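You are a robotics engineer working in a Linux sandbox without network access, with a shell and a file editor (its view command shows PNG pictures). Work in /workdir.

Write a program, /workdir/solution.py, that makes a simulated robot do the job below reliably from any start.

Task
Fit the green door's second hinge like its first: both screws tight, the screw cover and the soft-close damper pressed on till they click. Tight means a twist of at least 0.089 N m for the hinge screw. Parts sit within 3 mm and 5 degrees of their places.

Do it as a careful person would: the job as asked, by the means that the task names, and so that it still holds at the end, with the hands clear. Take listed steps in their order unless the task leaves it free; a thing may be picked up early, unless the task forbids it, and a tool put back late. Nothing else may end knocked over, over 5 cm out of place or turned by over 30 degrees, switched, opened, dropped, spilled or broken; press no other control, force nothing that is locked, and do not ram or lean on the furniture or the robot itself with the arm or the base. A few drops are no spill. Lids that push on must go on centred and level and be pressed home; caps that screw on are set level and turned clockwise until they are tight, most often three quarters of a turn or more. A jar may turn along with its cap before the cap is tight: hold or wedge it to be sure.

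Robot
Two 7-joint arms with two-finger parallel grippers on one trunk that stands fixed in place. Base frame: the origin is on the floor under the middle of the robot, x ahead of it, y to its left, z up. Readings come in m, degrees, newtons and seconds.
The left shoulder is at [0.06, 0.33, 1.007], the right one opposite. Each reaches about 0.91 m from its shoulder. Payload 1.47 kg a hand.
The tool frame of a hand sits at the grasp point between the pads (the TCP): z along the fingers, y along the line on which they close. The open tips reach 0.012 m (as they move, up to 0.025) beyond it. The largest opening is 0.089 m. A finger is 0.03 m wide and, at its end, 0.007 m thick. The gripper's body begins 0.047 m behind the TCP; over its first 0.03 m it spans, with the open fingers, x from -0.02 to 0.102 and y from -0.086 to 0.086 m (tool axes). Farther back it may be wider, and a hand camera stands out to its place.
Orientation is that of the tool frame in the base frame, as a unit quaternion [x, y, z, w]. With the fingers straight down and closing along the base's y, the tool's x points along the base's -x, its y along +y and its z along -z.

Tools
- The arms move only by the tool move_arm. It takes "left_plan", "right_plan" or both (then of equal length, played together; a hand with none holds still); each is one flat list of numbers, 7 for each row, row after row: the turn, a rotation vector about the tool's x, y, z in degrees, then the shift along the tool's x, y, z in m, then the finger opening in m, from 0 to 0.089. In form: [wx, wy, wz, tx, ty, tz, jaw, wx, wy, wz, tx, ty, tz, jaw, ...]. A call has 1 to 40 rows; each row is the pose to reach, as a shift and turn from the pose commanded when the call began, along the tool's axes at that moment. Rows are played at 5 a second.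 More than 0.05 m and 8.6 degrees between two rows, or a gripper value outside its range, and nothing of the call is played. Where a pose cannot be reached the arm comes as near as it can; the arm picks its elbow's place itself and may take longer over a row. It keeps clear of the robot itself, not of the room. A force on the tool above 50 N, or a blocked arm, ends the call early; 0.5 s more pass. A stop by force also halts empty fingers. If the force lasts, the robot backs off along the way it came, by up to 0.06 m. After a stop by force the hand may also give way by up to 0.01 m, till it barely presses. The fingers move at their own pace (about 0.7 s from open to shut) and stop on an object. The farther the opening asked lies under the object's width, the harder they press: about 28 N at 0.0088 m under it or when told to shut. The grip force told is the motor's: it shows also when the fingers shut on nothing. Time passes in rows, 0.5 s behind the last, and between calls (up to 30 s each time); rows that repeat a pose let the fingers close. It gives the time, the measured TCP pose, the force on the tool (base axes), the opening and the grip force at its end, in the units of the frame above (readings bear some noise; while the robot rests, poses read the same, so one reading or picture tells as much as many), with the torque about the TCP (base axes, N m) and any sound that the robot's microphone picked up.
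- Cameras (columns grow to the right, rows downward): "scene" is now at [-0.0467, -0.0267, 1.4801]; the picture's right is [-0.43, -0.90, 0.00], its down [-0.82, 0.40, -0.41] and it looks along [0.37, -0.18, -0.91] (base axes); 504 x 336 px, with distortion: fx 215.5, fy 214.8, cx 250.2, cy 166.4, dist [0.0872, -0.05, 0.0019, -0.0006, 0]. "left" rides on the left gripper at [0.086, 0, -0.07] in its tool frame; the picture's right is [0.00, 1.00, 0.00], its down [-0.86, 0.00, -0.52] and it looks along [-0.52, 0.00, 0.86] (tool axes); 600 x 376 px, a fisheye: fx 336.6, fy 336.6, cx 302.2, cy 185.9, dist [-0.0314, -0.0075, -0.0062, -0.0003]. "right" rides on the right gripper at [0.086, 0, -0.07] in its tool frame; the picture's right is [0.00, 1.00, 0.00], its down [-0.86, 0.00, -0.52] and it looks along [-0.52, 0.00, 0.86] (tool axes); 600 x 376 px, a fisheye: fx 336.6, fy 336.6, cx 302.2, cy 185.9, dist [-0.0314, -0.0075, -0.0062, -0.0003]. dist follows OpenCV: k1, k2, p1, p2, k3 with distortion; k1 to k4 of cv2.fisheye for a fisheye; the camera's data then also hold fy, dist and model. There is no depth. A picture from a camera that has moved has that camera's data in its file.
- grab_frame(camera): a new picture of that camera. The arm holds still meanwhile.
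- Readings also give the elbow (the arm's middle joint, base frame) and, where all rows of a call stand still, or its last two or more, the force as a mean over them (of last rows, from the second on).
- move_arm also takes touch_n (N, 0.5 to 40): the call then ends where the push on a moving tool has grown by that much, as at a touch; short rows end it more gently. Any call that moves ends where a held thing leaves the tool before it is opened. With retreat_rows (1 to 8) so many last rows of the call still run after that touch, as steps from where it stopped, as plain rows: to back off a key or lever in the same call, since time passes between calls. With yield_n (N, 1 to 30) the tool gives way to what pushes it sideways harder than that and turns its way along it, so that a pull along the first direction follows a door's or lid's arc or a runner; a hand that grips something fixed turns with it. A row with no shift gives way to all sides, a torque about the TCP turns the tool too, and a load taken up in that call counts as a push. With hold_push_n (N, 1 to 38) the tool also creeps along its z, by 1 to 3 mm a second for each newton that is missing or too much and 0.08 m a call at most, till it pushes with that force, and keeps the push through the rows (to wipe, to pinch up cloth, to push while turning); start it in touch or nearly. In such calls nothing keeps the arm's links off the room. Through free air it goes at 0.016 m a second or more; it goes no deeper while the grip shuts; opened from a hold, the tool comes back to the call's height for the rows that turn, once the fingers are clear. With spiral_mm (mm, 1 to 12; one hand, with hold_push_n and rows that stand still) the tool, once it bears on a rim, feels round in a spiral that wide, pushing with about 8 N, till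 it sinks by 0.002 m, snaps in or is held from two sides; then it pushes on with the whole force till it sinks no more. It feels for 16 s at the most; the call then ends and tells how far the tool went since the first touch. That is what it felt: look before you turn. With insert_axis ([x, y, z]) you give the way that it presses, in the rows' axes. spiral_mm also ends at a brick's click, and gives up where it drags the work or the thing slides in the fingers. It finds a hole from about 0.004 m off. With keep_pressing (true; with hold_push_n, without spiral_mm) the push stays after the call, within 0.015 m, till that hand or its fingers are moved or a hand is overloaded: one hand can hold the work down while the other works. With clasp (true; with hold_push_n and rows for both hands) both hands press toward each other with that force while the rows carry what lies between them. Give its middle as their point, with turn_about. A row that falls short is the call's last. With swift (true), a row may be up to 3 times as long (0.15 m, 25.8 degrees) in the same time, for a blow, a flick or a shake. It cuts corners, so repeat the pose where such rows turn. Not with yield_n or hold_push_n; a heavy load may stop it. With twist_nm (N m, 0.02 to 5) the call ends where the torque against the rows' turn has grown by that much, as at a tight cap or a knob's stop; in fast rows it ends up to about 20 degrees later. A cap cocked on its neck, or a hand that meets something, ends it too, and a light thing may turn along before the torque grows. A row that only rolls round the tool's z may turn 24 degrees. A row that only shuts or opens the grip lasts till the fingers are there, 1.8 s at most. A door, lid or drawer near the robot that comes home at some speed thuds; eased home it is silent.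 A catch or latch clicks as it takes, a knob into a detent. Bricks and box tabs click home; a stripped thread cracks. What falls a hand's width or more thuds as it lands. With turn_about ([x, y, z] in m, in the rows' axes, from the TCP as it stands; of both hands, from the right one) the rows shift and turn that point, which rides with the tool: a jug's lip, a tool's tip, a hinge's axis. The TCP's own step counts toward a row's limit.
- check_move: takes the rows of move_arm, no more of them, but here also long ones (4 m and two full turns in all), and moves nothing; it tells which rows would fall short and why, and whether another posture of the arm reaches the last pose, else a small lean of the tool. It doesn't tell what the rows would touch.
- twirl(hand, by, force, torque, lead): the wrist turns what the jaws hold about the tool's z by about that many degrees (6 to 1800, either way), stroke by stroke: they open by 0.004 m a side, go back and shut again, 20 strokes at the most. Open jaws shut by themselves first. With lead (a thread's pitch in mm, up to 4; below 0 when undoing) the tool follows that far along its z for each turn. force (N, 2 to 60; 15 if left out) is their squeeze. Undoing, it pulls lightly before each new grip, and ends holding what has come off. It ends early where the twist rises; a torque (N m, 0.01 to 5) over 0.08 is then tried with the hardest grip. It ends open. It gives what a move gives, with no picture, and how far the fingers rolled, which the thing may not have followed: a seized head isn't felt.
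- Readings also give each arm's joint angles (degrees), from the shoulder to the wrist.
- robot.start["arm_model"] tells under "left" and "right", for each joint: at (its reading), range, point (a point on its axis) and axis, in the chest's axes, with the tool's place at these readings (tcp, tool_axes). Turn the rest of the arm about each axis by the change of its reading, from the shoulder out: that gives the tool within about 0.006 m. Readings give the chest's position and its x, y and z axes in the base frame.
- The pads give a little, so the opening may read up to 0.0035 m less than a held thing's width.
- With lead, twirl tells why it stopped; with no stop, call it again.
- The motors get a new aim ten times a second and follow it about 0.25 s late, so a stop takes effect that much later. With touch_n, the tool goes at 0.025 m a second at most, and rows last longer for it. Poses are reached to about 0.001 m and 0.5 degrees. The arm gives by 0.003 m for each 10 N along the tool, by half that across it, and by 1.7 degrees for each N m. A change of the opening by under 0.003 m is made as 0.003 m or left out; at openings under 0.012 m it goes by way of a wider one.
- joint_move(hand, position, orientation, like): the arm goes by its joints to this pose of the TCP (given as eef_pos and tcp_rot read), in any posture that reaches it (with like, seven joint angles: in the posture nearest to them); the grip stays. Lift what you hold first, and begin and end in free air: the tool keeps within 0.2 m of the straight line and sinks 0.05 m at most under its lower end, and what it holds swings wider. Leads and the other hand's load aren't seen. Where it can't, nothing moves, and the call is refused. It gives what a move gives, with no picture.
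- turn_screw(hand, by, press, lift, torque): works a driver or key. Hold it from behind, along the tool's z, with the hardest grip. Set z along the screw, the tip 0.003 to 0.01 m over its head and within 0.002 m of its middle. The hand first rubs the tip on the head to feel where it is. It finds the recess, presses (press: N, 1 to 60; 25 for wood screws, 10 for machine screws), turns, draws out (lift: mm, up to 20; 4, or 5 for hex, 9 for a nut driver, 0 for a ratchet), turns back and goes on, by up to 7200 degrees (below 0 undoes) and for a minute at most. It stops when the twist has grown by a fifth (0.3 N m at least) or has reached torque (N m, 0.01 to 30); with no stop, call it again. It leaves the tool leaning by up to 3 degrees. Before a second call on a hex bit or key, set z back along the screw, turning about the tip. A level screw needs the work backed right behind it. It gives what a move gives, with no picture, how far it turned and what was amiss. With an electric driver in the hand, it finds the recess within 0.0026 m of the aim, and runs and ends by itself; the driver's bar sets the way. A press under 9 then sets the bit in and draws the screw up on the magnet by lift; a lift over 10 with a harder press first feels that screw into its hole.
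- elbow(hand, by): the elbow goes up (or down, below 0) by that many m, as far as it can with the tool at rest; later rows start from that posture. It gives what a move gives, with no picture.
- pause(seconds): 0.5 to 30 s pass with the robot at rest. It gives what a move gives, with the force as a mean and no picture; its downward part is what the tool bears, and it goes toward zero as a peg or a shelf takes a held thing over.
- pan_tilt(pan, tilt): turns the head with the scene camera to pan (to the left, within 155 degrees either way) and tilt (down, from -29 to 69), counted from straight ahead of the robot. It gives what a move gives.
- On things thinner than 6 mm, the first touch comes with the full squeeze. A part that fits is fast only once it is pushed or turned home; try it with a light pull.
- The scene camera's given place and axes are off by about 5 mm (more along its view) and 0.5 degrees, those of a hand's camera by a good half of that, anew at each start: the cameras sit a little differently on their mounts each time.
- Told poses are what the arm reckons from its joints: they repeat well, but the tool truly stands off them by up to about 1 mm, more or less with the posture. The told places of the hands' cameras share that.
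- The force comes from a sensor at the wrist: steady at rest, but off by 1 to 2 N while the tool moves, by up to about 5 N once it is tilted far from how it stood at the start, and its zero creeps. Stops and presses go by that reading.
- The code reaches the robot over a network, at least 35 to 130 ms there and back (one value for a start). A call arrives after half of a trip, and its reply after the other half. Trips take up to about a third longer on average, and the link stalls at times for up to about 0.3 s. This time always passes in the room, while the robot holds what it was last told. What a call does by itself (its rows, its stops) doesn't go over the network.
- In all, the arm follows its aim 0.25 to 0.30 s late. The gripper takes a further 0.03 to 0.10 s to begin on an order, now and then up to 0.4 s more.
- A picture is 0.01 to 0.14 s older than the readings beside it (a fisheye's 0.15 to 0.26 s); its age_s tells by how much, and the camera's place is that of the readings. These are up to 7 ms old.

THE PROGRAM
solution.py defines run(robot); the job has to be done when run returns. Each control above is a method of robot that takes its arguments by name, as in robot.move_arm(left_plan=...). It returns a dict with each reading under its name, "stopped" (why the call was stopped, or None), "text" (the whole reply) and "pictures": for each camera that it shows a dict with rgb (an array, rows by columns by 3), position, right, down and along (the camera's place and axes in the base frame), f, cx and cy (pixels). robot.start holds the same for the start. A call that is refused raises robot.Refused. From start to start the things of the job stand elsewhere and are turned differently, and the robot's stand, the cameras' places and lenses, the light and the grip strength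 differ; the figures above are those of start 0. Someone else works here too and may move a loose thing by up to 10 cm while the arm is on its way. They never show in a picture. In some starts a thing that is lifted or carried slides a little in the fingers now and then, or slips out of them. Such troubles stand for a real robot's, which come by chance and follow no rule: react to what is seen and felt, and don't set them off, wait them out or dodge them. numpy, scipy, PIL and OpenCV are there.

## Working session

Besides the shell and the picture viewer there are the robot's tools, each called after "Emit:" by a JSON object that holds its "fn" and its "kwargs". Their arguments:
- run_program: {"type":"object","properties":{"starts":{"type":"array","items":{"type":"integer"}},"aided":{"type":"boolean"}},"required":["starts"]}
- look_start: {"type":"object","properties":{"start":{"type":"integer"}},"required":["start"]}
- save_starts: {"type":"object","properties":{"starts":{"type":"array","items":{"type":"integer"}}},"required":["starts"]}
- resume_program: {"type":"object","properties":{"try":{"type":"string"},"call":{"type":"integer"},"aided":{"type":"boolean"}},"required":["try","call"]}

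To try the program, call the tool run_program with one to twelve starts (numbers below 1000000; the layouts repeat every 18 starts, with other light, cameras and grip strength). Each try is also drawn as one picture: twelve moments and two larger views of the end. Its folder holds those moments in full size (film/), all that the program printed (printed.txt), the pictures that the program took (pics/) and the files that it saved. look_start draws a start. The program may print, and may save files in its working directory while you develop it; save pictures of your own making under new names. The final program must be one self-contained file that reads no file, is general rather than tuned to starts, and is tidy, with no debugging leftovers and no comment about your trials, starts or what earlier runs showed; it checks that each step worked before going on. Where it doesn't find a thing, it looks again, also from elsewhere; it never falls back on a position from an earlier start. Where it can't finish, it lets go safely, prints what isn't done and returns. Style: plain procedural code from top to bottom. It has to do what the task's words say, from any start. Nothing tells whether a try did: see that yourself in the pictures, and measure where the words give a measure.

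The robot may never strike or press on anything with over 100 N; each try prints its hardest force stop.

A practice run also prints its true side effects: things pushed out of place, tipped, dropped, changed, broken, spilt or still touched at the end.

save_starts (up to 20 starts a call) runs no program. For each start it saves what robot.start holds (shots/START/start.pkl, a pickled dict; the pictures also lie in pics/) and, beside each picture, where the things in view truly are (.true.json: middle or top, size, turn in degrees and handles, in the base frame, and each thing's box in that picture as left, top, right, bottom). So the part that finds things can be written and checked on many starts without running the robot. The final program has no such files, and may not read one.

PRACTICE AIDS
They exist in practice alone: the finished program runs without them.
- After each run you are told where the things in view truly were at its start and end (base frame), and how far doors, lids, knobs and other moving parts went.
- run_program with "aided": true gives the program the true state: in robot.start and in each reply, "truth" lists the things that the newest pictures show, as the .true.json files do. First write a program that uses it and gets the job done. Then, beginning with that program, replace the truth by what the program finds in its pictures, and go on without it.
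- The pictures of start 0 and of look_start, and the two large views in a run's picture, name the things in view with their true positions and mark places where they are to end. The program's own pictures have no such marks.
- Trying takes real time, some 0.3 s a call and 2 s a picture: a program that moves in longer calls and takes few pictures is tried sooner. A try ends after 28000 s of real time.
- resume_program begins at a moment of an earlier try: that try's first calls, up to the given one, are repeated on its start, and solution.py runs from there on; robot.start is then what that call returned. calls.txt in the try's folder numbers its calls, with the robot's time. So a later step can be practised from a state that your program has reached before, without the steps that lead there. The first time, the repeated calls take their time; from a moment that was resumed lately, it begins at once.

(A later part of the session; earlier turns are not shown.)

Emit:
{"fn": "run_program", "kwargs": {"starts": [18,22,31,32,11,35,36,37,38,39,40,41], "aided": true}}

```text
start 18: the program ran to its end; ended at 971 s after 465 calls; force stops 0; side effects: none; picture: runs/046_start18/film.png
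truly, at the start (base frame, m): loose cup hinge middle [0.297, -0.238, 0.752], turned -15.0 degrees; hinge screw middle [0.351, -0.068, 0.743], turned -113.0 degrees; hinge screw middle [0.357, -0.134, 0.743], turned -34.0 degrees; hinge screw cover middle [0.274, -0.059, 0.745], turned 12.0 degrees; soft-close damper middle [0.282, 0.062, 0.751], turned 137.0 degrees; electric cross screwdriver middle [0.469, -0.235, 0.899], turned -91.0 degrees; way bar (green end pushed in: it drives in; red: o middle [0.464, -0.235, 0.848], slid to 0.005 (shut -0.005, open 0.005); electric cross screwdriver shaft middle [0.47, -0.235, 0.795], turned to 0.0 degrees (shut 0.0, open 360.0); tool block middle [0.47, -0.235, 0.775], turned -91.0 degrees; handover label middle [0.433, 0.335, 0.8], turned -90.0 degrees; hinge leaflet middle [0.709, -0.015, 0.873], turned -90.0 degrees; label feeder middle [0.474, 0.335, 0.77], turned -90.0 degrees
truly, at the end (base frame, m): loose cup hinge middle [0.388, -0.055, 0.767], turned -91.0 degrees; hinge screw cover middle [0.424, -0.056, 0.769], turned -91.0 degrees; soft-close damper middle [0.38, -0.055, 0.785], turned -92.0 degrees; handover box middle [0.357, 0.61, 0.741], turned -90.0 degrees; handover box right outer wall middle [0.357, 0.497, 0.741], turned to -0.0 degrees (shut 90.0, open 0.0); handover box right back ear middle [0.437, 0.507, 0.741], turned to 0.0 degrees (shut 90.0, open 0.0); handover box back wall middle [0.438, 0.61, 0.741], turned to -0.0 degrees (shut 90.0, open 0.0); handover box right wall top middle [0.357, 0.464, 0.741], turned to -0.0 degrees (shut 90.0, open 0.0); handover box right front ear middle [0.278, 0.508, 0.741], turned to -0.0 degrees (shut 90.0, open 0.0); handover box front wall middle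 [0.276, 0.61, 0.741], turned to 0.0 degrees (shut 90.0, open 0.0); handover box right inner wall middle [0.357, 0.432, 0.741], turned to -0.0 degrees (shut 90.0, open 0.0); handover label middle [0.433, 0.335, 0.8], turned -90.0 degrees; handover box right lid wing middle [0.518, 0.516, 0.741], turned to 0.0 degrees (shut 90.0, open 0.0); handover box lid middle [0.518, 0.61, 0.741], turned to -0.0 degrees (shut 90.0, open 0.0); handover box left back ear middle [0.437, 0.712, 0.741], turned to 0.0 degrees (shut 90.0, open 0.0); handover box left outer wall middle [0.357, 0.723, 0.741], turned to -0.0 degrees (shut 90.0, open 0.0)
truly, parts that move: way bar (green end pushed in: it drives in; red: o slides from -5 (shut) to 5 (open) mm: 5 at the start, 5 to 5 on the way, 5 at the end; electric cross screwdriver shaft turns from 0 (shut) to 360 (open) degrees: 0 at the start, -2838.6 to 0 on the way, -2838.6 at the end; handover box right outer wall turns from 90 (shut) to 0 (open) degrees: -0 at the start, -0 to -0 on the way, -0 at the end; handover box back wall turns from 90 (shut) to 0 (open) degrees: -0 at the start, -0 to -0 on the way, -0 at the end; handover box right back ear turns from 90 (shut) to 0 (open) degrees: 0 at the start, 0 to 0 on the way, 0 at the end; handover box right wall top turns from 90 (shut) to 0 (open) degrees: -0 at the start, -0 to -0 on the way, -0 at the end; handover box front wall turns from 90 (shut) to 0 (open) degrees: 0 at the start, 0 to 0 on the way, 0 at the end; handover box right front ear turns from 90 (shut) to 0 (open) degrees: -0 at the start, -0 to -0 on the way, -0 at the end
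start the second screw: the second screw has slipped in the right hand
start the second screw: the second screw has slipped in the right hand
start the second screw: the second screw has slipped in the right hand
start the second screw: the second screw has slipped in the left hand
Done: the hinge is fitted.
== end at call 465 t 970.6

start 22: the program ran to its end; ended at 567 s after 265 calls; force stops 0; side effects: none; picture: runs/046_start22/film.png
truly, at the start (base frame, m): loose cup hinge middle [0.289, -0.24, 0.752], turned 145.0 degrees; hinge screw middle [0.358, -0.037, 0.743], turned 112.0 degrees; hinge screw middle [0.319, -0.027, 0.744], turned -3.0 degrees; hinge screw cover middle [0.231, -0.118, 0.745], turned 104.0 degrees; soft-close damper middle [0.32, 0.157, 0.751], turned 51.0 degrees; electric cross screwdriver middle [0.485, -0.224, 0.899], turned -103.0 degrees; way bar (green end pushed in: it drives in; red: o middle [0.48, -0.223, 0.848], slid to 0.005 (shut -0.005, open 0.005); handover label middle [0.433, 0.335, 0.8], turned -90.0 degrees; electric cross screwdriver shaft middle [0.486, -0.224, 0.795], turned to 0.0 degrees (shut 0.0, open 360.0); tool block middle [0.486, -0.224, 0.775], turned -103.0 degrees; label feeder middle [0.474, 0.335, 0.77], turned -90.0 degrees; hinge leaflet middle [0.709, -0.015, 0.873], turned -90.0 degrees; handover box right inner wall middle [0.357, 0.432, 0.741], turned to -0.0 degrees (shut 90.0, open 0.0); handover box right wall top middle [0.357, 0.464, 0.741], turned to -0.0 degrees (shut 90.0, open 0.0)
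truly, at the end (base frame, m): loose cup hinge middle [0.388, -0.055, 0.767], turned -90.0 degrees; hinge screw middle [0.424, -0.033, 0.76], turned -172.0 degrees; hinge screw middle [0.424, -0.078, 0.76], turned 130.0 degrees; hinge screw cover middle [0.424, -0.055, 0.769], turned 90.0 degrees; soft-close damper middle [0.38, -0.055, 0.785], turned -90.0 degrees; handover box middle [0.357, 0.61, 0.741], turned -90.0 degrees; handover box right outer wall middle [0.357, 0.497, 0.741], turned to -0.0 degrees (shut 90.0, open 0.0); handover box back wall middle [0.438, 0.61, 0.741], turned to -0.0 degrees (shut 90.0, open 0.0); handover box right back ear middle [0.437, 0.507, 0.741], turned to 0.0 degrees (shut 90.0, open 0.0); handover box right wall top middle [0.357, 0.464, 0.741], turned to -0.0 degrees (shut 90.0, open 0.0); handover box front wall middle [0.276, 0.61, 0.741], turned to 0.0 degrees (shut 90.0, open 0.0); handover box right front ear middle [0.278, 0.508, 0.741], turned to -0.0 degrees (shut 90.0, open 0.0); handover box right inner wall middle [0.357, 0.432, 0.741], turned to -0.0 degrees (shut 90.0, open 0.0); handover label middle [0.433, 0.335, 0.8], turned -90.0 degrees; handover box right lid wing middle [0.518, 0.516, 0.741], turned to 0.0 degrees (shut 90.0, open 0.0); handover box lid middle [0.518, 0.61, 0.741], turned to -0.0 degrees (shut 90.0, open 0.0)
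truly, parts that move: way bar (green end pushed in: it drives in; red: o slides from -5 (shut) to 5 (open) mm: 5 at the start, 5 to 5 on the way, 5 at the end; electric cross screwdriver shaft turns from 0 (shut) to 360 (open) degrees: 0 at the start, -2788.8 to 0 on the way, -2786.7 at the end; handover box right inner wall turns from 90 (shut) to 0 (open) degrees: -0 at the start, -0 to -0 on the way, -0 at the end; handover box right wall top turns from 90 (shut) to 0 (open) degrees: -0 at the start, -0 to -0 on the way, -0 at the end; handover box right outer wall turns from 90 (shut) to 0 (open) degrees: -0 at the start, -0 to -0 on the way, -0 at the end; handover box back wall turns from 90 (shut) to 0 (open) degrees: -0 at the start, -0 to -0 on the way, -0 at the end; handover box right back ear turns from 90 (shut) to 0 (open) degrees: 0 at the start, 0 to 0 on the way, 0 at the end; handover box front wall turns from 90 (shut) to 0 (open) degrees: 0 at the start, 0 to 0 on the way, 0 at the end
Done: the hinge is fitted.
== end at call 265 t 566.9

start 31: the program ran to its end; ended at 640 s after 293 calls; force stops 1, the hardest at 50 N; side effects: none; picture: runs/046_start31/film.png
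truly, at the start (base frame, m): loose cup hinge middle [0.389, -0.151, 0.762], turned -99.0 degrees; hinge screw middle [0.296, -0.244, 0.743], turned 85.0 degrees; hinge screw middle [0.335, 0.098, 0.743], turned -130.0 degrees; hinge screw cover middle [0.355, -0.259, 0.745], turned -155.0 degrees; soft-close damper middle [0.273, 0.131, 0.751], turned -146.0 degrees; electric cross screwdriver middle [0.495, -0.189, 0.899], turned -86.0 degrees; way bar (green end pushed in: it drives in; red: o middle [0.491, -0.189, 0.848], slid to 0.005 (shut -0.005, open 0.005); electric cross screwdriver shaft middle [0.496, -0.189, 0.795], turned to 0.0 degrees (shut 0.0, open 360.0); tool block middle [0.496, -0.189, 0.775], turned -86.0 degrees; hinge leaflet middle [0.707, 0.023, 0.873], turned -92.0 degrees; handover label middle [0.433, 0.385, 0.8], turned -90.0 degrees
truly, at the end (base frame, m): loose cup hinge middle [0.388, -0.005, 0.767], turned -91.0 degrees; hinge screw cover middle [0.424, -0.005, 0.769], turned -91.0 degrees; soft-close damper middle [0.38, -0.004, 0.785], turned -91.0 degrees; handover label middle [0.433, 0.385, 0.8], turned -90.0 degrees; handover box right outer wall middle [0.357, 0.547, 0.741], turned to -0.0 degrees (shut 90.0, open 0.0); handover box right wall top middle [0.357, 0.514, 0.741], turned to -0.0 degrees (shut 90.0, open 0.0); handover box right back ear middle [0.437, 0.558, 0.741], turned to 0.0 degrees (shut 90.0, open 0.0); handover box right inner wall middle [0.357, 0.482, 0.741], turned to -0.0 degrees (shut 90.0, open 0.0); handover box right front ear middle [0.277, 0.558, 0.741], turned to -0.0 degrees (shut 90.0, open 0.0); handover box middle [0.357, 0.66, 0.741], turned -90.0 degrees; handover box back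 wall middle [0.438, 0.66, 0.741], turned to -0.0 degrees (shut 90.0, open 0.0); handover box right lid wing middle [0.518, 0.567, 0.741], turned to 0.0 degrees (shut 90.0, open 0.0); handover box front wall middle [0.276, 0.66, 0.741], turned to 0.0 degrees (shut 90.0, open 0.0); label feeder middle [0.473, 0.385, 0.77], turned -90.0 degrees; handover box lid middle [0.517, 0.66, 0.741], turned to -0.0 degrees (shut 90.0, open 0.0); handover box left back ear middle [0.437, 0.762, 0.741], turned to 0.0 degrees (shut 90.0, open 0.0)
truly, parts that move: way bar (green end pushed in: it drives in; red: o slides from -5 (shut) to 5 (open) mm: 5 at the start, 5 to 5 on the way, 5 at the end; electric cross screwdriver shaft turns from 0 (shut) to 360 (open) degrees: 0 at the start, -2779.6 to 0 on the way, -2777.3 at the end; handover box right outer wall turns from 90 (shut) to 0 (open) degrees: -0 at the start, -0 to -0 on the way, -0 at the end; handover box right wall top turns from 90 (shut) to 0 (open) degrees: -0 at the start, -0 to -0 on the way, -0 at the end; handover box right back ear turns from 90 (shut) to 0 (open) degrees: 0 at the start, 0 to 0 on the way, 0 at the end; handover box right inner wall turns from 90 (shut) to 0 (open) degrees: -0 at the start, -0 to -0 on the way, -0 at the end; handover box right front ear turns from 90 (shut) to 0 (open) degrees: -0 at the start, -0 to -0 on the way, -0 at the end; handover box back wall turns from 90 (shut) to 0 (open) degrees: -0 at the start, -0 to -0 on the way, -0 at the end
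start the second screw: the second screw has slipped in the left hand
Done: the hinge is fitted.
== end at call 293 t 640.1

start 32: the program ran to its end; ended at 612 s after 287 calls; force stops 0; side effects: none; picture: runs/046_start32/film.png
truly, at the start (base frame, m): loose cup hinge middle [0.302, 0.0, 0.752], turned 156.0 degrees; hinge screw middle [0.375, 0.023, 0.743], turned 171.0 degrees; hinge screw middle [0.376, -0.172, 0.743], turned -154.0 degrees; hinge screw cover middle [0.278, -0.231, 0.745], turned 95.0 degrees; soft-close damper middle [0.323, 0.211, 0.751], turned -163.0 degrees; electric cross screwdriver middle [0.486, -0.247, 0.899], turned -105.0 degrees; handover label middle [0.433, 0.335, 0.8], turned -90.0 degrees; way bar (green end pushed in: it drives in; red: o middle [0.482, -0.246, 0.848], slid to 0.005 (shut -0.005, open 0.005); label feeder middle [0.474, 0.335, 0.77], turned -90.0 degrees; electric cross screwdriver shaft middle [0.487, -0.247, 0.795], turned to 0.0 degrees (shut 0.0, open 360.0); tool block middle [0.487, -0.247, 0.775], turned -105.0 degrees; hinge leaflet middle [0.709, -0.015, 0.873], turned -90.0 degrees; handover box right inner wall middle [0.357, 0.432, 0.741], turned to -0.0 degrees (shut 90.0, open 0.0); handover box right wall top middle [0.357, 0.464, 0.741], turned to -0.0 degrees (shut 90.0, open 0.0); handover box right outer wall middle [0.357, 0.497, 0.741], turned to -0.0 degrees (shut 90.0, open 0.0); handover box right back ear middle [0.437, 0.507, 0.741], turned to 0.0 degrees (shut 90.0, open 0.0)
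truly, at the end (base frame, m): loose cup hinge middle [0.388, -0.055, 0.767], turned -91.0 degrees; hinge screw cover middle [0.424, -0.056, 0.77], turned 89.0 degrees; soft-close damper middle [0.38, -0.055, 0.785], turned -91.0 degrees; handover box middle [0.357, 0.61, 0.741], turned -90.0 degrees; handover box right outer wall middle [0.357, 0.497, 0.741], turned to -0.0 degrees (shut 90.0, open 0.0); handover box right back ear middle [0.437, 0.507, 0.741], turned to 0.0 degrees (shut 90.0, open 0.0); handover box back wall middle [0.438, 0.61, 0.741], turned to -0.0 degrees (shut 90.0, open 0.0); handover box right wall top middle [0.357, 0.464, 0.741], turned to -0.0 degrees (shut 90.0, open 0.0); handover box right front ear middle [0.278, 0.508, 0.741], turned to -0.0 degrees (shut 90.0, open 0.0); handover box front wall middle [0.276, 0.61, 0.741], turned to 0.0 degrees (shut 90.0, open 0.0); handover box right inner wall middle [0.357, 0.432, 0.741], turned to -0.0 degrees (shut 90.0, open 0.0); handover label middle [0.433, 0.335, 0.8], turned -90.0 degrees; handover box right lid wing middle [0.518, 0.516, 0.741], turned to 0.0 degrees (shut 90.0, open 0.0); handover box lid middle [0.518, 0.61, 0.741], turned to -0.0 degrees (shut 90.0, open 0.0); handover box left back ear middle [0.437, 0.712, 0.741], turned to 0.0 degrees (shut 90.0, open 0.0); handover box left outer wall middle [0.357, 0.723, 0.741], turned to -0.0 degrees (shut 90.0, open 0.0)
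truly, parts that move: way bar (green end pushed in: it drives in; red: o slides from -5 (shut) to 5 (open) mm: 5 at the start, 5 to 5 on the way, 5 at the end; electric cross screwdriver shaft turns from 0 (shut) to 360 (open) degrees: 0 at the start, -2836.6 to 0 on the way, -2834.5 at the end; handover box right inner wall turns from 90 (shut) to 0 (open) degrees: -0 at the start, -0 to -0 on the way, -0 at the end; handover box right wall top turns from 90 (shut) to 0 (open) degrees: -0 at the start, -0 to -0 on the way, -0 at the end; handover box right outer wall turns from 90 (shut) to 0 (open) degrees: -0 at the start, -0 to -0 on the way, -0 at the end; handover box right back ear turns from 90 (shut) to 0 (open) degrees: 0 at the start, 0 to 0 on the way, 0 at the end; handover box back wall turns from 90 (shut) to 0 (open) degrees: -0 at the start, -0 to -0 on the way, -0 at the end; handover box front wall turns from 90 (shut) to 0 (open) degrees: 0 at the start, 0 to 0 on the way, 0 at the end
Done: the hinge is fitted.
== end at call 287 t 612.2

start 11: the program ran to its end; ended at 1064 s after 532 calls; force stops 0; side effects: none; picture: runs/046_start11/film.png
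truly, at the start (base frame, m): loose cup hinge middle [0.265, -0.125, 0.756], turned 18.0 degrees; hinge screw middle [0.279, -0.227, 0.743], turned 165.0 degrees; hinge screw middle [0.298, -0.28, 0.743], turned -120.0 degrees; hinge screw cover middle [0.328, -0.01, 0.745], turned 94.0 degrees; soft-close damper middle [0.37, 0.239, 0.751], turned 0.0 degrees; electric cross screwdriver middle [0.483, -0.252, 0.899], turned -82.0 degrees; way bar (green end pushed in: it drives in; red: o middle [0.479, -0.253, 0.848], slid to 0.005 (shut -0.005, open 0.005); electric cross screwdriver shaft middle [0.484, -0.252, 0.795], turned to 0.0 degrees (shut 0.0, open 360.0); tool block middle [0.484, -0.252, 0.775], turned -82.0 degrees; handover label middle [0.433, 0.335, 0.8], turned -90.0 degrees; hinge leaflet middle [0.705, -0.005, 0.873], turned -91.0 degrees; label feeder middle [0.474, 0.335, 0.77], turned -90.0 degrees
truly, at the end (base frame, m): loose cup hinge middle [0.388, -0.055, 0.767], turned -91.0 degrees; hinge screw cover middle [0.424, -0.055, 0.769], turned 89.0 degrees; soft-close damper middle [0.38, -0.055, 0.785], turned -91.0 degrees; handover box middle [0.357, 0.61, 0.741], turned -90.0 degrees; handover box right outer wall middle [0.357, 0.497, 0.741], turned to -0.0 degrees (shut 90.0, open 0.0); handover box back wall middle [0.438, 0.61, 0.741], turned to -0.0 degrees (shut 90.0, open 0.0); handover box right back ear middle [0.437, 0.507, 0.741], turned to 0.0 degrees (shut 90.0, open 0.0); handover box right wall top middle [0.357, 0.464, 0.741], turned to -0.0 degrees (shut 90.0, open 0.0); handover box front wall middle [0.276, 0.61, 0.741], turned to 0.0 degrees (shut 90.0, open 0.0); handover box right front ear middle [0.278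, 0.508, 0.741], turned to -0.0 degrees (shut 90.0, open 0.0); handover box right inner wall middle [0.357, 0.432, 0.741], turned to -0.0 degrees (shut 90.0, open 0.0); handover label middle [0.433, 0.335, 0.8], turned -90.0 degrees; handover box right lid wing middle [0.518, 0.516, 0.741], turned to 0.0 degrees (shut 90.0, open 0.0); handover box lid middle [0.518, 0.61, 0.741], turned to -0.0 degrees (shut 90.0, open 0.0); handover box left back ear middle [0.437, 0.712, 0.741], turned to 0.0 degrees (shut 90.0, open 0.0); handover box left outer wall middle [0.357, 0.723, 0.741], turned to -0.0 degrees (shut 90.0, open 0.0)
truly, parts that move: way bar (green end pushed in: it drives in; red: o slides from -5 (shut) to 5 (open) mm: 5 at the start, 5 to 5 on the way, 5 at the end; electric cross screwdriver shaft turns from 0 (shut) to 360 (open) degrees: 0 at the start, -2846.8 to 0 on the way, -2844.8 at the end; handover box right outer wall turns from 90 (shut) to 0 (open) degrees: -0 at the start, -0 to -0 on the way, -0 at the end; handover box back wall turns from 90 (shut) to 0 (open) degrees: -0 at the start, -0 to -0 on the way, -0 at the end; handover box right back ear turns from 90 (shut) to 0 (open) degrees: 0 at the start, 0 to 0 on the way, 0 at the end; handover box right wall top turns from 90 (shut) to 0 (open) degrees: -0 at the start, -0 to -0 on the way, -0 at the end; handover box front wall turns from 90 (shut) to 0 (open) degrees: 0 at the start, 0 to 0 on the way, 0 at the end; handover box right front ear turns from 90 (shut) to 0 (open) degrees: -0 at the start, -0 to -0 on the way, -0 at the end
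lay the parts out: the first screw has slipped in the left hand
seat the hinge: the hinge has slipped in the right hand
start the first screw: the first screw has slipped in the right hand
press the damper on: the damper has slipped in the left hand
Done: the hinge is fitted.
== end at call 532 t 1064.4

start 35: the program ran to its end; ended at 900 s after 429 calls; force stops 0; side effects: none; picture: runs/046_start35/film.png
truly, at the start (base frame, m): loose cup hinge middle [0.335, -0.288, 0.752], turned -78.0 degrees; hinge screw middle [0.334, 0.047, 0.744], turned -174.0 degrees; hinge screw middle [0.285, 0.099, 0.743], turned 59.0 degrees; hinge screw cover middle [0.366, 0.159, 0.745], turned -83.0 degrees; soft-close damper middle [0.3, -0.03, 0.751], turned -73.0 degrees; electric cross screwdriver middle [0.478, -0.219, 0.899], turned -121.0 degrees; way bar (green end pushed in: it drives in; red: o middle [0.474, -0.216, 0.848], slid to 0.005 (shut -0.005, open 0.005); electric cross screwdriver shaft middle [0.479, -0.219, 0.795], turned to 0.0 degrees (shut 0.0, open 360.0); tool block middle [0.479, -0.219, 0.775], turned -121.0 degrees; handover label middle [0.433, 0.335, 0.8], turned -90.0 degrees; label feeder middle [0.474, 0.335, 0.77], turned -90.0 degrees; hinge leaflet middle [0.709, -0.015, 0.873], turned -90.0 degrees; handover box right inner wall middle [0.357, 0.432, 0.741], turned to -0.0 degrees (shut 90.0, open 0.0)
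truly, at the end (base frame, m): loose cup hinge middle [0.388, -0.055, 0.767], turned -90.0 degrees; hinge screw middle [0.424, -0.078, 0.76], turned 141.0 degrees; hinge screw middle [0.424, -0.033, 0.76], turned -135.0 degrees; hinge screw cover middle [0.424, -0.055, 0.769], turned 90.0 degrees; soft-close damper middle [0.38, -0.055, 0.785], turned -90.0 degrees; handover box middle [0.357, 0.61, 0.741], turned -90.0 degrees; handover box right outer wall middle [0.357, 0.497, 0.741], turned to -0.0 degrees (shut 90.0, open 0.0); handover box right back ear middle [0.437, 0.507, 0.741], turned to 0.0 degrees (shut 90.0, open 0.0); handover box back wall middle [0.438, 0.61, 0.741], turned to -0.0 degrees (shut 90.0, open 0.0); handover box right wall top middle [0.357, 0.464, 0.741], turned to -0.0 degrees (shut 90.0, open 0.0); handover box right front ear middle [0.278, 0.508, 0.741], turned to -0.0 degrees (shut 90.0, open 0.0); handover box front wall middle [0.276, 0.61, 0.741], turned to 0.0 degrees (shut 90.0, open 0.0); handover box right inner wall middle [0.357, 0.432, 0.741], turned to -0.0 degrees (shut 90.0, open 0.0); handover label middle [0.433, 0.335, 0.8], turned -90.0 degrees; handover box right lid wing middle [0.518, 0.516, 0.741], turned to 0.0 degrees (shut 90.0, open 0.0); handover box lid middle [0.518, 0.61, 0.741], turned to -0.0 degrees (shut 90.0, open 0.0)
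truly, parts that move: way bar (green end pushed in: it drives in; red: o slides from -5 (shut) to 5 (open) mm: 5 at the start, 5 to 5 on the way, 5 at the end; electric cross screwdriver shaft turns from 0 (shut) to 360 (open) degrees: 0 at the start, -2853.9 to 0 on the way, -2853.9 at the end; handover box right inner wall turns from 90 (shut) to 0 (open) degrees: -0 at the start, -0 to -0 on the way, -0 at the end; handover box right outer wall turns from 90 (shut) to 0 (open) degrees: -0 at the start, -0 to -0 on the way, -0 at the end; handover box back wall turns from 90 (shut) to 0 (open) degrees: -0 at the start, -0 to -0 on the way, -0 at the end; handover box right back ear turns from 90 (shut) to 0 (open) degrees: 0 at the start, 0 to 0 on the way, 0 at the end; handover box right wall top turns from 90 (shut) to 0 (open) degrees: -0 at the start, -0 to -0 on the way, -0 at the end; handover box front wall turns from 90 (shut) to 0 (open) degrees: 0 at the start, 0 to 0 on the way, 0 at the end
seat the hinge: the hinge has slipped in the right hand
start the second screw: the second screw has slipped in the left hand
start the second screw: the second screw has slipped in the right hand
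press the cover on: the cover has slipped in the left hand
Done: the hinge is fitted.
== end at call 429 t 899.5

start 36: the program ran to its end; ended at 577 s after 258 calls; force stops 0; side effects: none; picture: runs/046_start36/film.png
truly, at the start (base frame, m): loose cup hinge middle [0.297, -0.238, 0.752], turned -15.0 degrees; hinge screw middle [0.351, -0.068, 0.743], turned -113.0 degrees; hinge screw middle [0.357, -0.134, 0.743], turned -34.0 degrees; hinge screw cover middle [0.274, -0.059, 0.745], turned 12.0 degrees; soft-close damper middle [0.282, 0.062, 0.751], turned 137.0 degrees; electric cross screwdriver middle [0.469, -0.235, 0.899], turned -91.0 degrees; way bar (green end pushed in: it drives in; red: o middle [0.464, -0.235, 0.848], slid to 0.005 (shut -0.005, open 0.005); electric cross screwdriver shaft middle [0.47, -0.235, 0.795], turned to 0.0 degrees (shut 0.0, open 360.0); tool block middle [0.47, -0.235, 0.775], turned -91.0 degrees; hinge leaflet middle [0.709, -0.015, 0.873], turned -90.0 degrees; handover label middle [0.433, 0.335, 0.8], turned -90.0 degrees; label feeder middle [0.474, 0.335, 0.77], turned -90.0 degrees
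truly, at the end (base frame, m): loose cup hinge middle [0.388, -0.055, 0.767], turned -90.0 degrees; hinge screw cover middle [0.424, -0.055, 0.769], turned -90.0 degrees; soft-close damper middle [0.38, -0.055, 0.785], turned -89.0 degrees; handover box middle [0.357, 0.61, 0.741], turned -90.0 degrees; handover box right outer wall middle [0.357, 0.497, 0.741], turned to -0.0 degrees (shut 90.0, open 0.0); handover box right back ear middle [0.437, 0.507, 0.741], turned to 0.0 degrees (shut 90.0, open 0.0); handover box back wall middle [0.438, 0.61, 0.741], turned to -0.0 degrees (shut 90.0, open 0.0); handover box right wall top middle [0.357, 0.464, 0.741], turned to -0.0 degrees (shut 90.0, open 0.0); handover box right front ear middle [0.278, 0.508, 0.741], turned to -0.0 degrees (shut 90.0, open 0.0); handover box front wall middle [0.276, 0.61, 0.741], turned to 0.0 degrees (shut 90.0, open 0.0); handover box right inner wall middle [0.357, 0.432, 0.741], turned to -0.0 degrees (shut 90.0, open 0.0); handover label middle [0.433, 0.335, 0.8], turned -90.0 degrees; handover box right lid wing middle [0.518, 0.516, 0.741], turned to 0.0 degrees (shut 90.0, open 0.0); handover box lid middle [0.518, 0.61, 0.741], turned to -0.0 degrees (shut 90.0, open 0.0); handover box left back ear middle [0.437, 0.712, 0.741], turned to 0.0 degrees (shut 90.0, open 0.0); handover box left outer wall middle [0.357, 0.723, 0.741], turned to -0.0 degrees (shut 90.0, open 0.0)
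truly, parts that move: way bar (green end pushed in: it drives in; red: o slides from -5 (shut) to 5 (open) mm: 5 at the start, 5 to 5 on the way, 5 at the end; electric cross screwdriver shaft turns from 0 (shut) to 360 (open) degrees: 0 at the start, -2846.8 to 0 on the way, -2844.6 at the end; handover box right outer wall turns from 90 (shut) to 0 (open) degrees: -0 at the start, -0 to -0 on the way, -0 at the end; handover box back wall turns from 90 (shut) to 0 (open) degrees: -0 at the start, -0 to -0 on the way, -0 at the end; handover box right back ear turns from 90 (shut) to 0 (open) degrees: 0 at the start, 0 to 0 on the way, 0 at the end; handover box right wall top turns from 90 (shut) to 0 (open) degrees: -0 at the start, -0 to -0 on the way, -0 at the end; handover box front wall turns from 90 (shut) to 0 (open) degrees: 0 at the start, 0 to 0 on the way, 0 at the end; handover box right front ear turns from 90 (shut) to 0 (open) degrees: -0 at the start, -0 to -0 on the way, -0 at the end
Done: the hinge is fitted.
== end at call 258 t 577.2

start 37: the program ran to its end; ended at 763 s after 371 calls; force stops 0; side effects: none; picture: runs/046_start37/film.png
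truly, at the start (base frame, m): loose cup hinge middle [0.447, -0.25, 0.761], turned 17.0 degrees; hinge screw middle [0.306, -0.186, 0.743], turned -160.0 degrees; hinge screw middle [0.363, -0.047, 0.743], turned 157.0 degrees; hinge screw cover middle [0.326, 0.012, 0.745], turned -110.0 degrees; soft-close damper middle [0.38, -0.102, 0.751], turned 79.0 degrees; electric cross screwdriver middle [0.544, -0.268, 0.899], turned -100.0 degrees; way bar (green end pushed in: it drives in; red: o middle [0.54, -0.268, 0.848], slid to 0.005 (shut -0.005, open 0.005); electric cross screwdriver shaft middle [0.545, -0.269, 0.795], turned to 0.0 degrees (shut 0.0, open 360.0); tool block middle [0.545, -0.269, 0.775], turned -100.0 degrees; handover label middle [0.483, 0.285, 0.8], turned -90.0 degrees; label feeder middle [0.524, 0.285, 0.77], turned -90.0 degrees
truly, at the end (base frame, m): loose cup hinge middle [0.438, -0.106, 0.767], turned -89.0 degrees; hinge screw middle [0.474, -0.128, 0.76], turned 161.0 degrees; hinge screw middle [0.474, -0.083, 0.76], turned -169.0 degrees; hinge screw cover middle [0.474, -0.105, 0.769], turned -89.0 degrees; soft-close damper middle [0.43, -0.106, 0.785], turned -89.0 degrees; handover box middle [0.407, 0.56, 0.741], turned -90.0 degrees; handover box front wall middle [0.326, 0.56, 0.741], turned to 0.0 degrees (shut 90.0, open 0.0); handover box back wall middle [0.488, 0.56, 0.741], turned to -0.0 degrees (shut 90.0, open 0.0); handover box right front ear middle [0.328, 0.458, 0.741], turned to -0.0 degrees (shut 90.0, open 0.0); handover box right outer wall middle [0.407, 0.447, 0.741], turned to -0.0 degrees (shut 90.0, open 0.0); handover box left front ear middle [0.328, 0.662, 0.741], turned to -0.0 degrees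 (shut 90.0, open 0.0); handover box left outer wall middle [0.407, 0.673, 0.741], turned to -0.0 degrees (shut 90.0, open 0.0); handover box right back ear middle [0.487, 0.457, 0.741], turned to 0.0 degrees (shut 90.0, open 0.0); handover box left back ear middle [0.487, 0.662, 0.741], turned to 0.0 degrees (shut 90.0, open 0.0); handover box right wall top middle [0.407, 0.414, 0.741], turned to -0.0 degrees (shut 90.0, open 0.0); handover box left wall top middle [0.407, 0.706, 0.741], turned to -0.0 degrees (shut 90.0, open 0.0)
truly, parts that move: way bar (green end pushed in: it drives in; red: o slides from -5 (shut) to 5 (open) mm: 5 at the start, 5 to 5 on the way, 5 at the end; electric cross screwdriver shaft turns from 0 (shut) to 360 (open) degrees: 0 at the start, -2898.2 to 0 on the way, -2898.2 at the end; handover box front wall turns from 90 (shut) to 0 (open) degrees: 0 at the start, 0 to 0 on the way, 0 at the end; handover box back wall turns from 90 (shut) to 0 (open) degrees: -0 at the start, -0 to -0 on the way, -0 at the end; handover box left front ear turns from 90 (shut) to 0 (open) degrees: -0 at the start, -0 to -0 on the way, -0 at the end; handover box left outer wall turns from 90 (shut) to 0 (open) degrees: -0 at the start, -0 to -0 on the way, -0 at the end; handover box right front ear turns from 90 (shut) to 0 (open) degrees: -0 at the start, -0 to -0 on the way, -0 at the end; handover box right outer wall turns from 90 (shut) to 0 (open) degrees: -0 at the start, -0 to -0 on the way, -0 at the end
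start the first screw: the first screw has slipped in the right hand
Done: the hinge is fitted.
== end at call 371 t 762.8

start 38: the program ran to its end; ended at 599 s after 276 calls; force stops 0; side effects: none; picture: runs/046_start38/film.png
truly, at the start (base frame, m): loose cup hinge middle [0.263, -0.186, 0.752], turned -2.0 degrees; hinge screw middle [0.334, 0.18, 0.744], turned 178.0 degrees; hinge screw middle [0.347, -0.109, 0.743], turned -160.0 degrees; hinge screw cover middle [0.349, -0.03, 0.745], turned 92.0 degrees; soft-close damper middle [0.27, 0.022, 0.751], turned -144.0 degrees; electric cross screwdriver middle [0.552, -0.181, 0.899], turned -91.0 degrees; way bar (green end pushed in: it drives in; red: o middle [0.547, -0.181, 0.848], slid to 0.005 (shut -0.005, open 0.005); electric cross screwdriver shaft middle [0.552, -0.181, 0.795], turned to 0.0 degrees (shut 0.0, open 360.0); tool block middle [0.553, -0.181, 0.775], turned -91.0 degrees; handover label middle [0.433, 0.385, 0.8], turned -90.0 degrees; hinge leaflet middle [0.709, 0.035, 0.873], turned -90.0 degrees; label feeder middle [0.474, 0.385, 0.77], turned -90.0 degrees
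truly, at the end (base frame, m): loose cup hinge middle [0.388, -0.005, 0.767], turned -90.0 degrees; hinge screw cover middle [0.424, -0.005, 0.769], turned -90.0 degrees; soft-close damper middle [0.38, -0.005, 0.785], turned -90.0 degrees; handover label middle [0.433, 0.385, 0.8], turned -90.0 degrees; handover box right outer wall middle [0.357, 0.547, 0.741], turned to -0.0 degrees (shut 90.0, open 0.0); handover box right wall top middle [0.357, 0.514, 0.741], turned to -0.0 degrees (shut 90.0, open 0.0); handover box right back ear middle [0.437, 0.557, 0.741], turned to 0.0 degrees (shut 90.0, open 0.0); handover box right inner wall middle [0.357, 0.482, 0.741], turned to -0.0 degrees (shut 90.0, open 0.0); handover box middle [0.357, 0.66, 0.741], turned -90.0 degrees; handover box right front ear middle [0.278, 0.558, 0.741], turned to -0.0 degrees (shut 90.0, open 0.0); handover box back wall middle [0.438, 0.66, 0.741], turned to -0.0 degrees (shut 90.0, open 0.0); handover box right lid wing middle [0.518, 0.566, 0.741], turned to 0.0 degrees (shut 90.0, open 0.0); handover box front wall middle [0.276, 0.66, 0.741], turned to 0.0 degrees (shut 90.0, open 0.0); label feeder middle [0.474, 0.385, 0.77], turned -90.0 degrees; handover box lid middle [0.518, 0.66, 0.741], turned to -0.0 degrees (shut 90.0, open 0.0); handover box left back ear middle [0.437, 0.762, 0.741], turned to 0.0 degrees (shut 90.0, open 0.0)
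truly, parts that move: way bar (green end pushed in: it drives in; red: o slides from -5 (shut) to 5 (open) mm: 5 at the start, 5 to 5 on the way, 5 at the end; electric cross screwdriver shaft turns from 0 (shut) to 360 (open) degrees: 0 at the start, -2903.1 to 0 on the way, -2903.1 at the end; handover box right outer wall turns from 90 (shut) to 0 (open) degrees: -0 at the start, -0 to -0 on the way, -0 at the end; handover box right wall top turns from 90 (shut) to 0 (open) degrees: -0 at the start, -0 to -0 on the way, -0 at the end; handover box right back ear turns from 90 (shut) to 0 (open) degrees: 0 at the start, 0 to 0 on the way, 0 at the end; handover box right inner wall turns from 90 (shut) to 0 (open) degrees: -0 at the start, -0 to -0 on the way, -0 at the end; handover box right front ear turns from 90 (shut) to 0 (open) degrees: -0 at the start, -0 to -0 on the way, -0 at the end; handover box back wall turns from 90 (shut) to 0 (open) degrees: -0 at the start, -0 to -0 on the way, -0 at the end
Done: the hinge is fitted.
== end at call 276 t 598.7

start 39: the program ran to its end; ended at 1286 s after 625 calls; force stops 0; side effects: none; picture: runs/046_start39/film.png
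truly, at the start (base frame, m): loose cup hinge middle [0.366, -0.144, 0.752], turned 63.0 degrees; hinge screw middle [0.336, 0.002, 0.743], turned -111.0 degrees; hinge screw middle [0.273, -0.189, 0.743], turned -140.0 degrees; hinge screw cover middle [0.437, -0.282, 0.745], turned 85.0 degrees; soft-close damper middle [0.309, 0.193, 0.751], turned -53.0 degrees; electric cross screwdriver middle [0.512, -0.252, 0.899], turned -95.0 degrees; way bar (green end pushed in: it drives in; red: o middle [0.507, -0.252, 0.848], slid to 0.005 (shut -0.005, open 0.005); electric cross screwdriver shaft middle [0.513, -0.252, 0.795], turned to 0.0 degrees (shut 0.0, open 360.0); tool block middle [0.513, -0.253, 0.775], turned -95.0 degrees; handover label middle [0.433, 0.335, 0.8], turned -90.0 degrees; label feeder middle [0.474, 0.335, 0.77], turned -90.0 degrees; hinge leaflet middle [0.707, -0.018, 0.873], turned -91.0 degrees
truly, at the end (base frame, m): loose cup hinge middle [0.388, -0.055, 0.767], turned -90.0 degrees; hinge screw cover middle [0.424, -0.055, 0.769], turned 90.0 degrees; soft-close damper middle [0.38, -0.055, 0.785], turned -90.0 degrees; handover box middle [0.357, 0.61, 0.741], turned -90.0 degrees; handover box right outer wall middle [0.357, 0.497, 0.741], turned to -0.0 degrees (shut 90.0, open 0.0); handover box right back ear middle [0.437, 0.507, 0.741], turned to 0.0 degrees (shut 90.0, open 0.0); handover box back wall middle [0.438, 0.61, 0.741], turned to -0.0 degrees (shut 90.0, open 0.0); handover box right wall top middle [0.357, 0.464, 0.741], turned to -0.0 degrees (shut 90.0, open 0.0); handover box right front ear middle [0.278, 0.508, 0.741], turned to -0.0 degrees (shut 90.0, open 0.0); handover box front wall middle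 [0.276, 0.61, 0.741], turned to 0.0 degrees (shut 90.0, open 0.0); handover box right inner wall middle [0.357, 0.432, 0.741], turned to -0.0 degrees (shut 90.0, open 0.0); handover label middle [0.433, 0.335, 0.8], turned -90.0 degrees; handover box right lid wing middle [0.518, 0.516, 0.741], turned to 0.0 degrees (shut 90.0, open 0.0); handover box lid middle [0.518, 0.61, 0.741], turned to -0.0 degrees (shut 90.0, open 0.0); handover box left back ear middle [0.437, 0.712, 0.741], turned to 0.0 degrees (shut 90.0, open 0.0); handover box left outer wall middle [0.357, 0.723, 0.741], turned to -0.0 degrees (shut 90.0, open 0.0)
truly, parts that move: way bar (green end pushed in: it drives in; red: o slides from -5 (shut) to 5 (open) mm: 5 at the start, 5 to 5 on the way, 5 at the end; electric cross screwdriver shaft turns from 0 (shut) to 360 (open) degrees: 0 at the start, -2837.7 to 0 on the way, -2835.8 at the end; handover box right outer wall turns from 90 (shut) to 0 (open) degrees: -0 at the start, -0 to -0 on the way, -0 at the end; handover box back wall turns from 90 (shut) to 0 (open) degrees: -0 at the start, -0 to -0 on the way, -0 at the end; handover box right back ear turns from 90 (shut) to 0 (open) degrees: 0 at the start, 0 to 0 on the way, 0 at the end; handover box right wall top turns from 90 (shut) to 0 (open) degrees: -0 at the start, -0 to -0 on the way, -0 at the end; handover box front wall turns from 90 (shut) to 0 (open) degrees: 0 at the start, 0 to 0 on the way, 0 at the end; handover box right front ear turns from 90 (shut) to 0 (open) degrees: -0 at the start, -0 to -0 on the way, -0 at the end
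seat the hinge: the hinge has slipped in the right hand
start the first screw: the first screw has slipped in the right hand
press the damper on: the damper has slipped in the right hand
Done: the hinge is fitted.
== end at call 625 t 1286.2

start 40: the program ran to its end; ended at 696 s after 326 calls; force stops 0; side effects: none; picture: runs/046_start40/film.png
truly, at the start (base frame, m): loose cup hinge middle [0.289, -0.24, 0.752], turned 145.0 degrees; hinge screw middle [0.358, -0.037, 0.743], turned 112.0 degrees; hinge screw middle [0.319, -0.027, 0.744], turned -3.0 degrees; hinge screw cover middle [0.231, -0.118, 0.745], turned 104.0 degrees; soft-close damper middle [0.32, 0.157, 0.751], turned 51.0 degrees; electric cross screwdriver middle [0.485, -0.224, 0.899], turned -103.0 degrees; way bar (green end pushed in: it drives in; red: o middle [0.48, -0.223, 0.848], slid to 0.005 (shut -0.005, open 0.005); electric cross screwdriver shaft middle [0.486, -0.224, 0.795], turned to 0.0 degrees (shut 0.0, open 360.0); tool block middle [0.486, -0.224, 0.775], turned -103.0 degrees; hinge leaflet middle [0.709, -0.015, 0.873], turned -90.0 degrees; handover label middle [0.433, 0.335, 0.8], turned -90.0 degrees; label feeder middle [0.474, 0.335, 0.77], turned -90.0 degrees
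truly, at the end (base frame, m): loose cup hinge middle [0.388, -0.055, 0.767], turned -90.0 degrees; hinge screw middle [0.424, -0.033, 0.76], turned -171.0 degrees; hinge screw middle [0.424, -0.078, 0.76], turned 158.0 degrees; hinge screw cover middle [0.424, -0.055, 0.769], turned 90.0 degrees; soft-close damper middle [0.38, -0.055, 0.785], turned -90.0 degrees; handover box middle [0.357, 0.61, 0.741], turned -90.0 degrees; handover box right outer wall middle [0.357, 0.497, 0.741], turned to -0.0 degrees (shut 90.0, open 0.0); handover box right back ear middle [0.437, 0.507, 0.741], turned to 0.0 degrees (shut 90.0, open 0.0); handover box back wall middle [0.438, 0.61, 0.741], turned to -0.0 degrees (shut 90.0, open 0.0); handover box right wall top middle [0.357, 0.464, 0.741], turned to -0.0 degrees (shut 90.0, open 0.0); handover box right front ear middle [0.278, 0.508, 0.741], turned to -0.0 degrees (shut 90.0, open 0.0); handover box front wall middle [0.276, 0.61, 0.741], turned to 0.0 degrees (shut 90.0, open 0.0); handover box right inner wall middle [0.357, 0.432, 0.741], turned to -0.0 degrees (shut 90.0, open 0.0); handover label middle [0.433, 0.335, 0.8], turned -90.0 degrees; handover box right lid wing middle [0.518, 0.516, 0.741], turned to 0.0 degrees (shut 90.0, open 0.0); handover box lid middle [0.518, 0.61, 0.741], turned to -0.0 degrees (shut 90.0, open 0.0)
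truly, parts that move: way bar (green end pushed in: it drives in; red: o slides from -5 (shut) to 5 (open) mm: 5 at the start, 5 to 5 on the way, 5 at the end; electric cross screwdriver shaft turns from 0 (shut) to 360 (open) degrees: 0 at the start, -2788 to 0 on the way, -2788 at the end; handover box right outer wall turns from 90 (shut) to 0 (open) degrees: -0 at the start, -0 to -0 on the way, -0 at the end; handover box back wall turns from 90 (shut) to 0 (open) degrees: -0 at the start, -0 to -0 on the way, -0 at the end; handover box right back ear turns from 90 (shut) to 0 (open) degrees: 0 at the start, 0 to 0 on the way, 0 at the end; handover box right wall top turns from 90 (shut) to 0 (open) degrees: -0 at the start, -0 to -0 on the way, -0 at the end; handover box front wall turns from 90 (shut) to 0 (open) degrees: 0 at the start, 0 to 0 on the way, 0 at the end; handover box right front ear turns from 90 (shut) to 0 (open) degrees: -0 at the start, -0 to -0 on the way, -0 at the end
start the second screw: the second screw has slipped in the left hand
Done: the hinge is fitted.
== end at call 326 t 695.5

start 41: the program ran to its end; ended at 1744 s after 850 calls; force stops 0; side effects: none; picture: runs/046_start41/film.png
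truly, at the start (base frame, m): loose cup hinge middle [0.303, -0.267, 0.752], turned 162.0 degrees; hinge screw middle [0.239, 0.169, 0.743], turned 148.0 degrees; hinge screw middle [0.319, -0.014, 0.743], turned -162.0 degrees; hinge screw cover middle [0.272, 0.161, 0.745], turned -168.0 degrees; soft-close damper middle [0.263, -0.032, 0.751], turned 106.0 degrees; electric cross screwdriver middle [0.501, -0.256, 0.899], turned -91.0 degrees; way bar (green end pushed in: it drives in; red: o middle [0.496, -0.256, 0.848], slid to 0.005 (shut -0.005, open 0.005); handover label middle [0.433, 0.335, 0.8], turned -90.0 degrees; label feeder middle [0.474, 0.335, 0.77], turned -90.0 degrees; tool block middle [0.502, -0.256, 0.775], turned -91.0 degrees; handover box right lid wing middle [0.518, 0.516, 0.741], turned to 0.0 degrees (shut 90.0, open 0.0); handover box right back ear middle [0.437, 0.507, 0.741], turned to 0.0 degrees (shut 90.0, open 0.0); handover box right inner wall middle [0.357, 0.432, 0.741], turned to -0.0 degrees (shut 90.0, open 0.0); hinge leaflet middle [0.707, -0.02, 0.873], turned -90.0 degrees; handover box right wall top middle [0.357, 0.464, 0.741], turned to -0.0 degrees (shut 90.0, open 0.0); handover box right outer wall middle [0.357, 0.497, 0.741], turned to -0.0 degrees (shut 90.0, open 0.0)
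truly, at the end (base frame, m): loose cup hinge middle [0.388, -0.055, 0.767], turned -90.0 degrees; hinge screw cover middle [0.361, 0.122, 0.748], turned 128.0 degrees; soft-close damper middle [0.263, -0.032, 0.751], turned 106.0 degrees; handover box middle [0.357, 0.61, 0.741], turned -90.0 degrees; handover box right outer wall middle [0.357, 0.497, 0.741], turned to -0.0 degrees (shut 90.0, open 0.0); handover box back wall middle [0.438, 0.61, 0.741], turned to -0.0 degrees (shut 90.0, open 0.0); handover box right back ear middle [0.437, 0.507, 0.741], turned to 0.0 degrees (shut 90.0, open 0.0); handover box right wall top middle [0.357, 0.464, 0.741], turned to -0.0 degrees (shut 90.0, open 0.0); handover box front wall middle [0.276, 0.61, 0.741], turned to 0.0 degrees (shut 90.0, open 0.0); handover box right front ear middle [0.278, 0.508, 0.741], turned to -0.0 degrees (shut 90.0, open 0.0); handover box right inner wall middle [0.357, 0.432, 0.741], turned to -0.0 degrees (shut 90.0, open 0.0); handover box right lid wing middle [0.518, 0.516, 0.741], turned to 0.0 degrees (shut 90.0, open 0.0); handover label middle [0.433, 0.335, 0.8], turned -90.0 degrees; handover box lid middle [0.518, 0.61, 0.741], turned to -0.0 degrees (shut 90.0, open 0.0); handover box left back ear middle [0.437, 0.712, 0.741], turned to 0.0 degrees (shut 90.0, open 0.0); handover box left outer wall middle [0.357, 0.723, 0.741], turned to -0.0 degrees (shut 90.0, open 0.0)
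truly, parts that move: way bar (green end pushed in: it drives in; red: o slides from -5 (shut) to 5 (open) mm: 5 at the start, 5 to 5 on the way, 5 at the end; handover box right lid wing turns from 90 (shut) to 0 (open) degrees: 0 at the start, 0 to 0 on the way, 0 at the end; handover box right back ear turns from 90 (shut) to 0 (open) degrees: 0 at the start, 0 to 0 on the way, 0 at the end; handover box right inner wall turns from 90 (shut) to 0 (open) degrees: -0 at the start, -0 to -0 on the way, -0 at the end; handover box right wall top turns from 90 (shut) to 0 (open) degrees: -0 at the start, -0 to -0 on the way, -0 at the end; handover box right outer wall turns from 90 (shut) to 0 (open) degrees: -0 at the start, -0 to -0 on the way, -0 at the end; handover box back wall turns from 90 (shut) to 0 (open) degrees: -0 at the start, -0 to -0 on the way, -0 at the end; handover box front wall turns from 90 (shut) to 0 (open) degrees: 0 at the start, 0 to 0 on the way, 0 at the end
start the first screw: the fingers did not get the first screw
press the cover on: the cover has slipped in the right hand
press the cover on: there is no room to take the cover
press the cover on: there is no room to take the cover
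press the cover on: the fingers did not get the cover
press the cover on: the fingers did not get the cover
press the cover on: the fingers did not get the cover
press the cover on: the fingers did not get the cover
press the cover on: the fingers did not get the cover
Not done: press the cover on; press the damper on; look the hinge over
== end at call 850 t 1743.9
```

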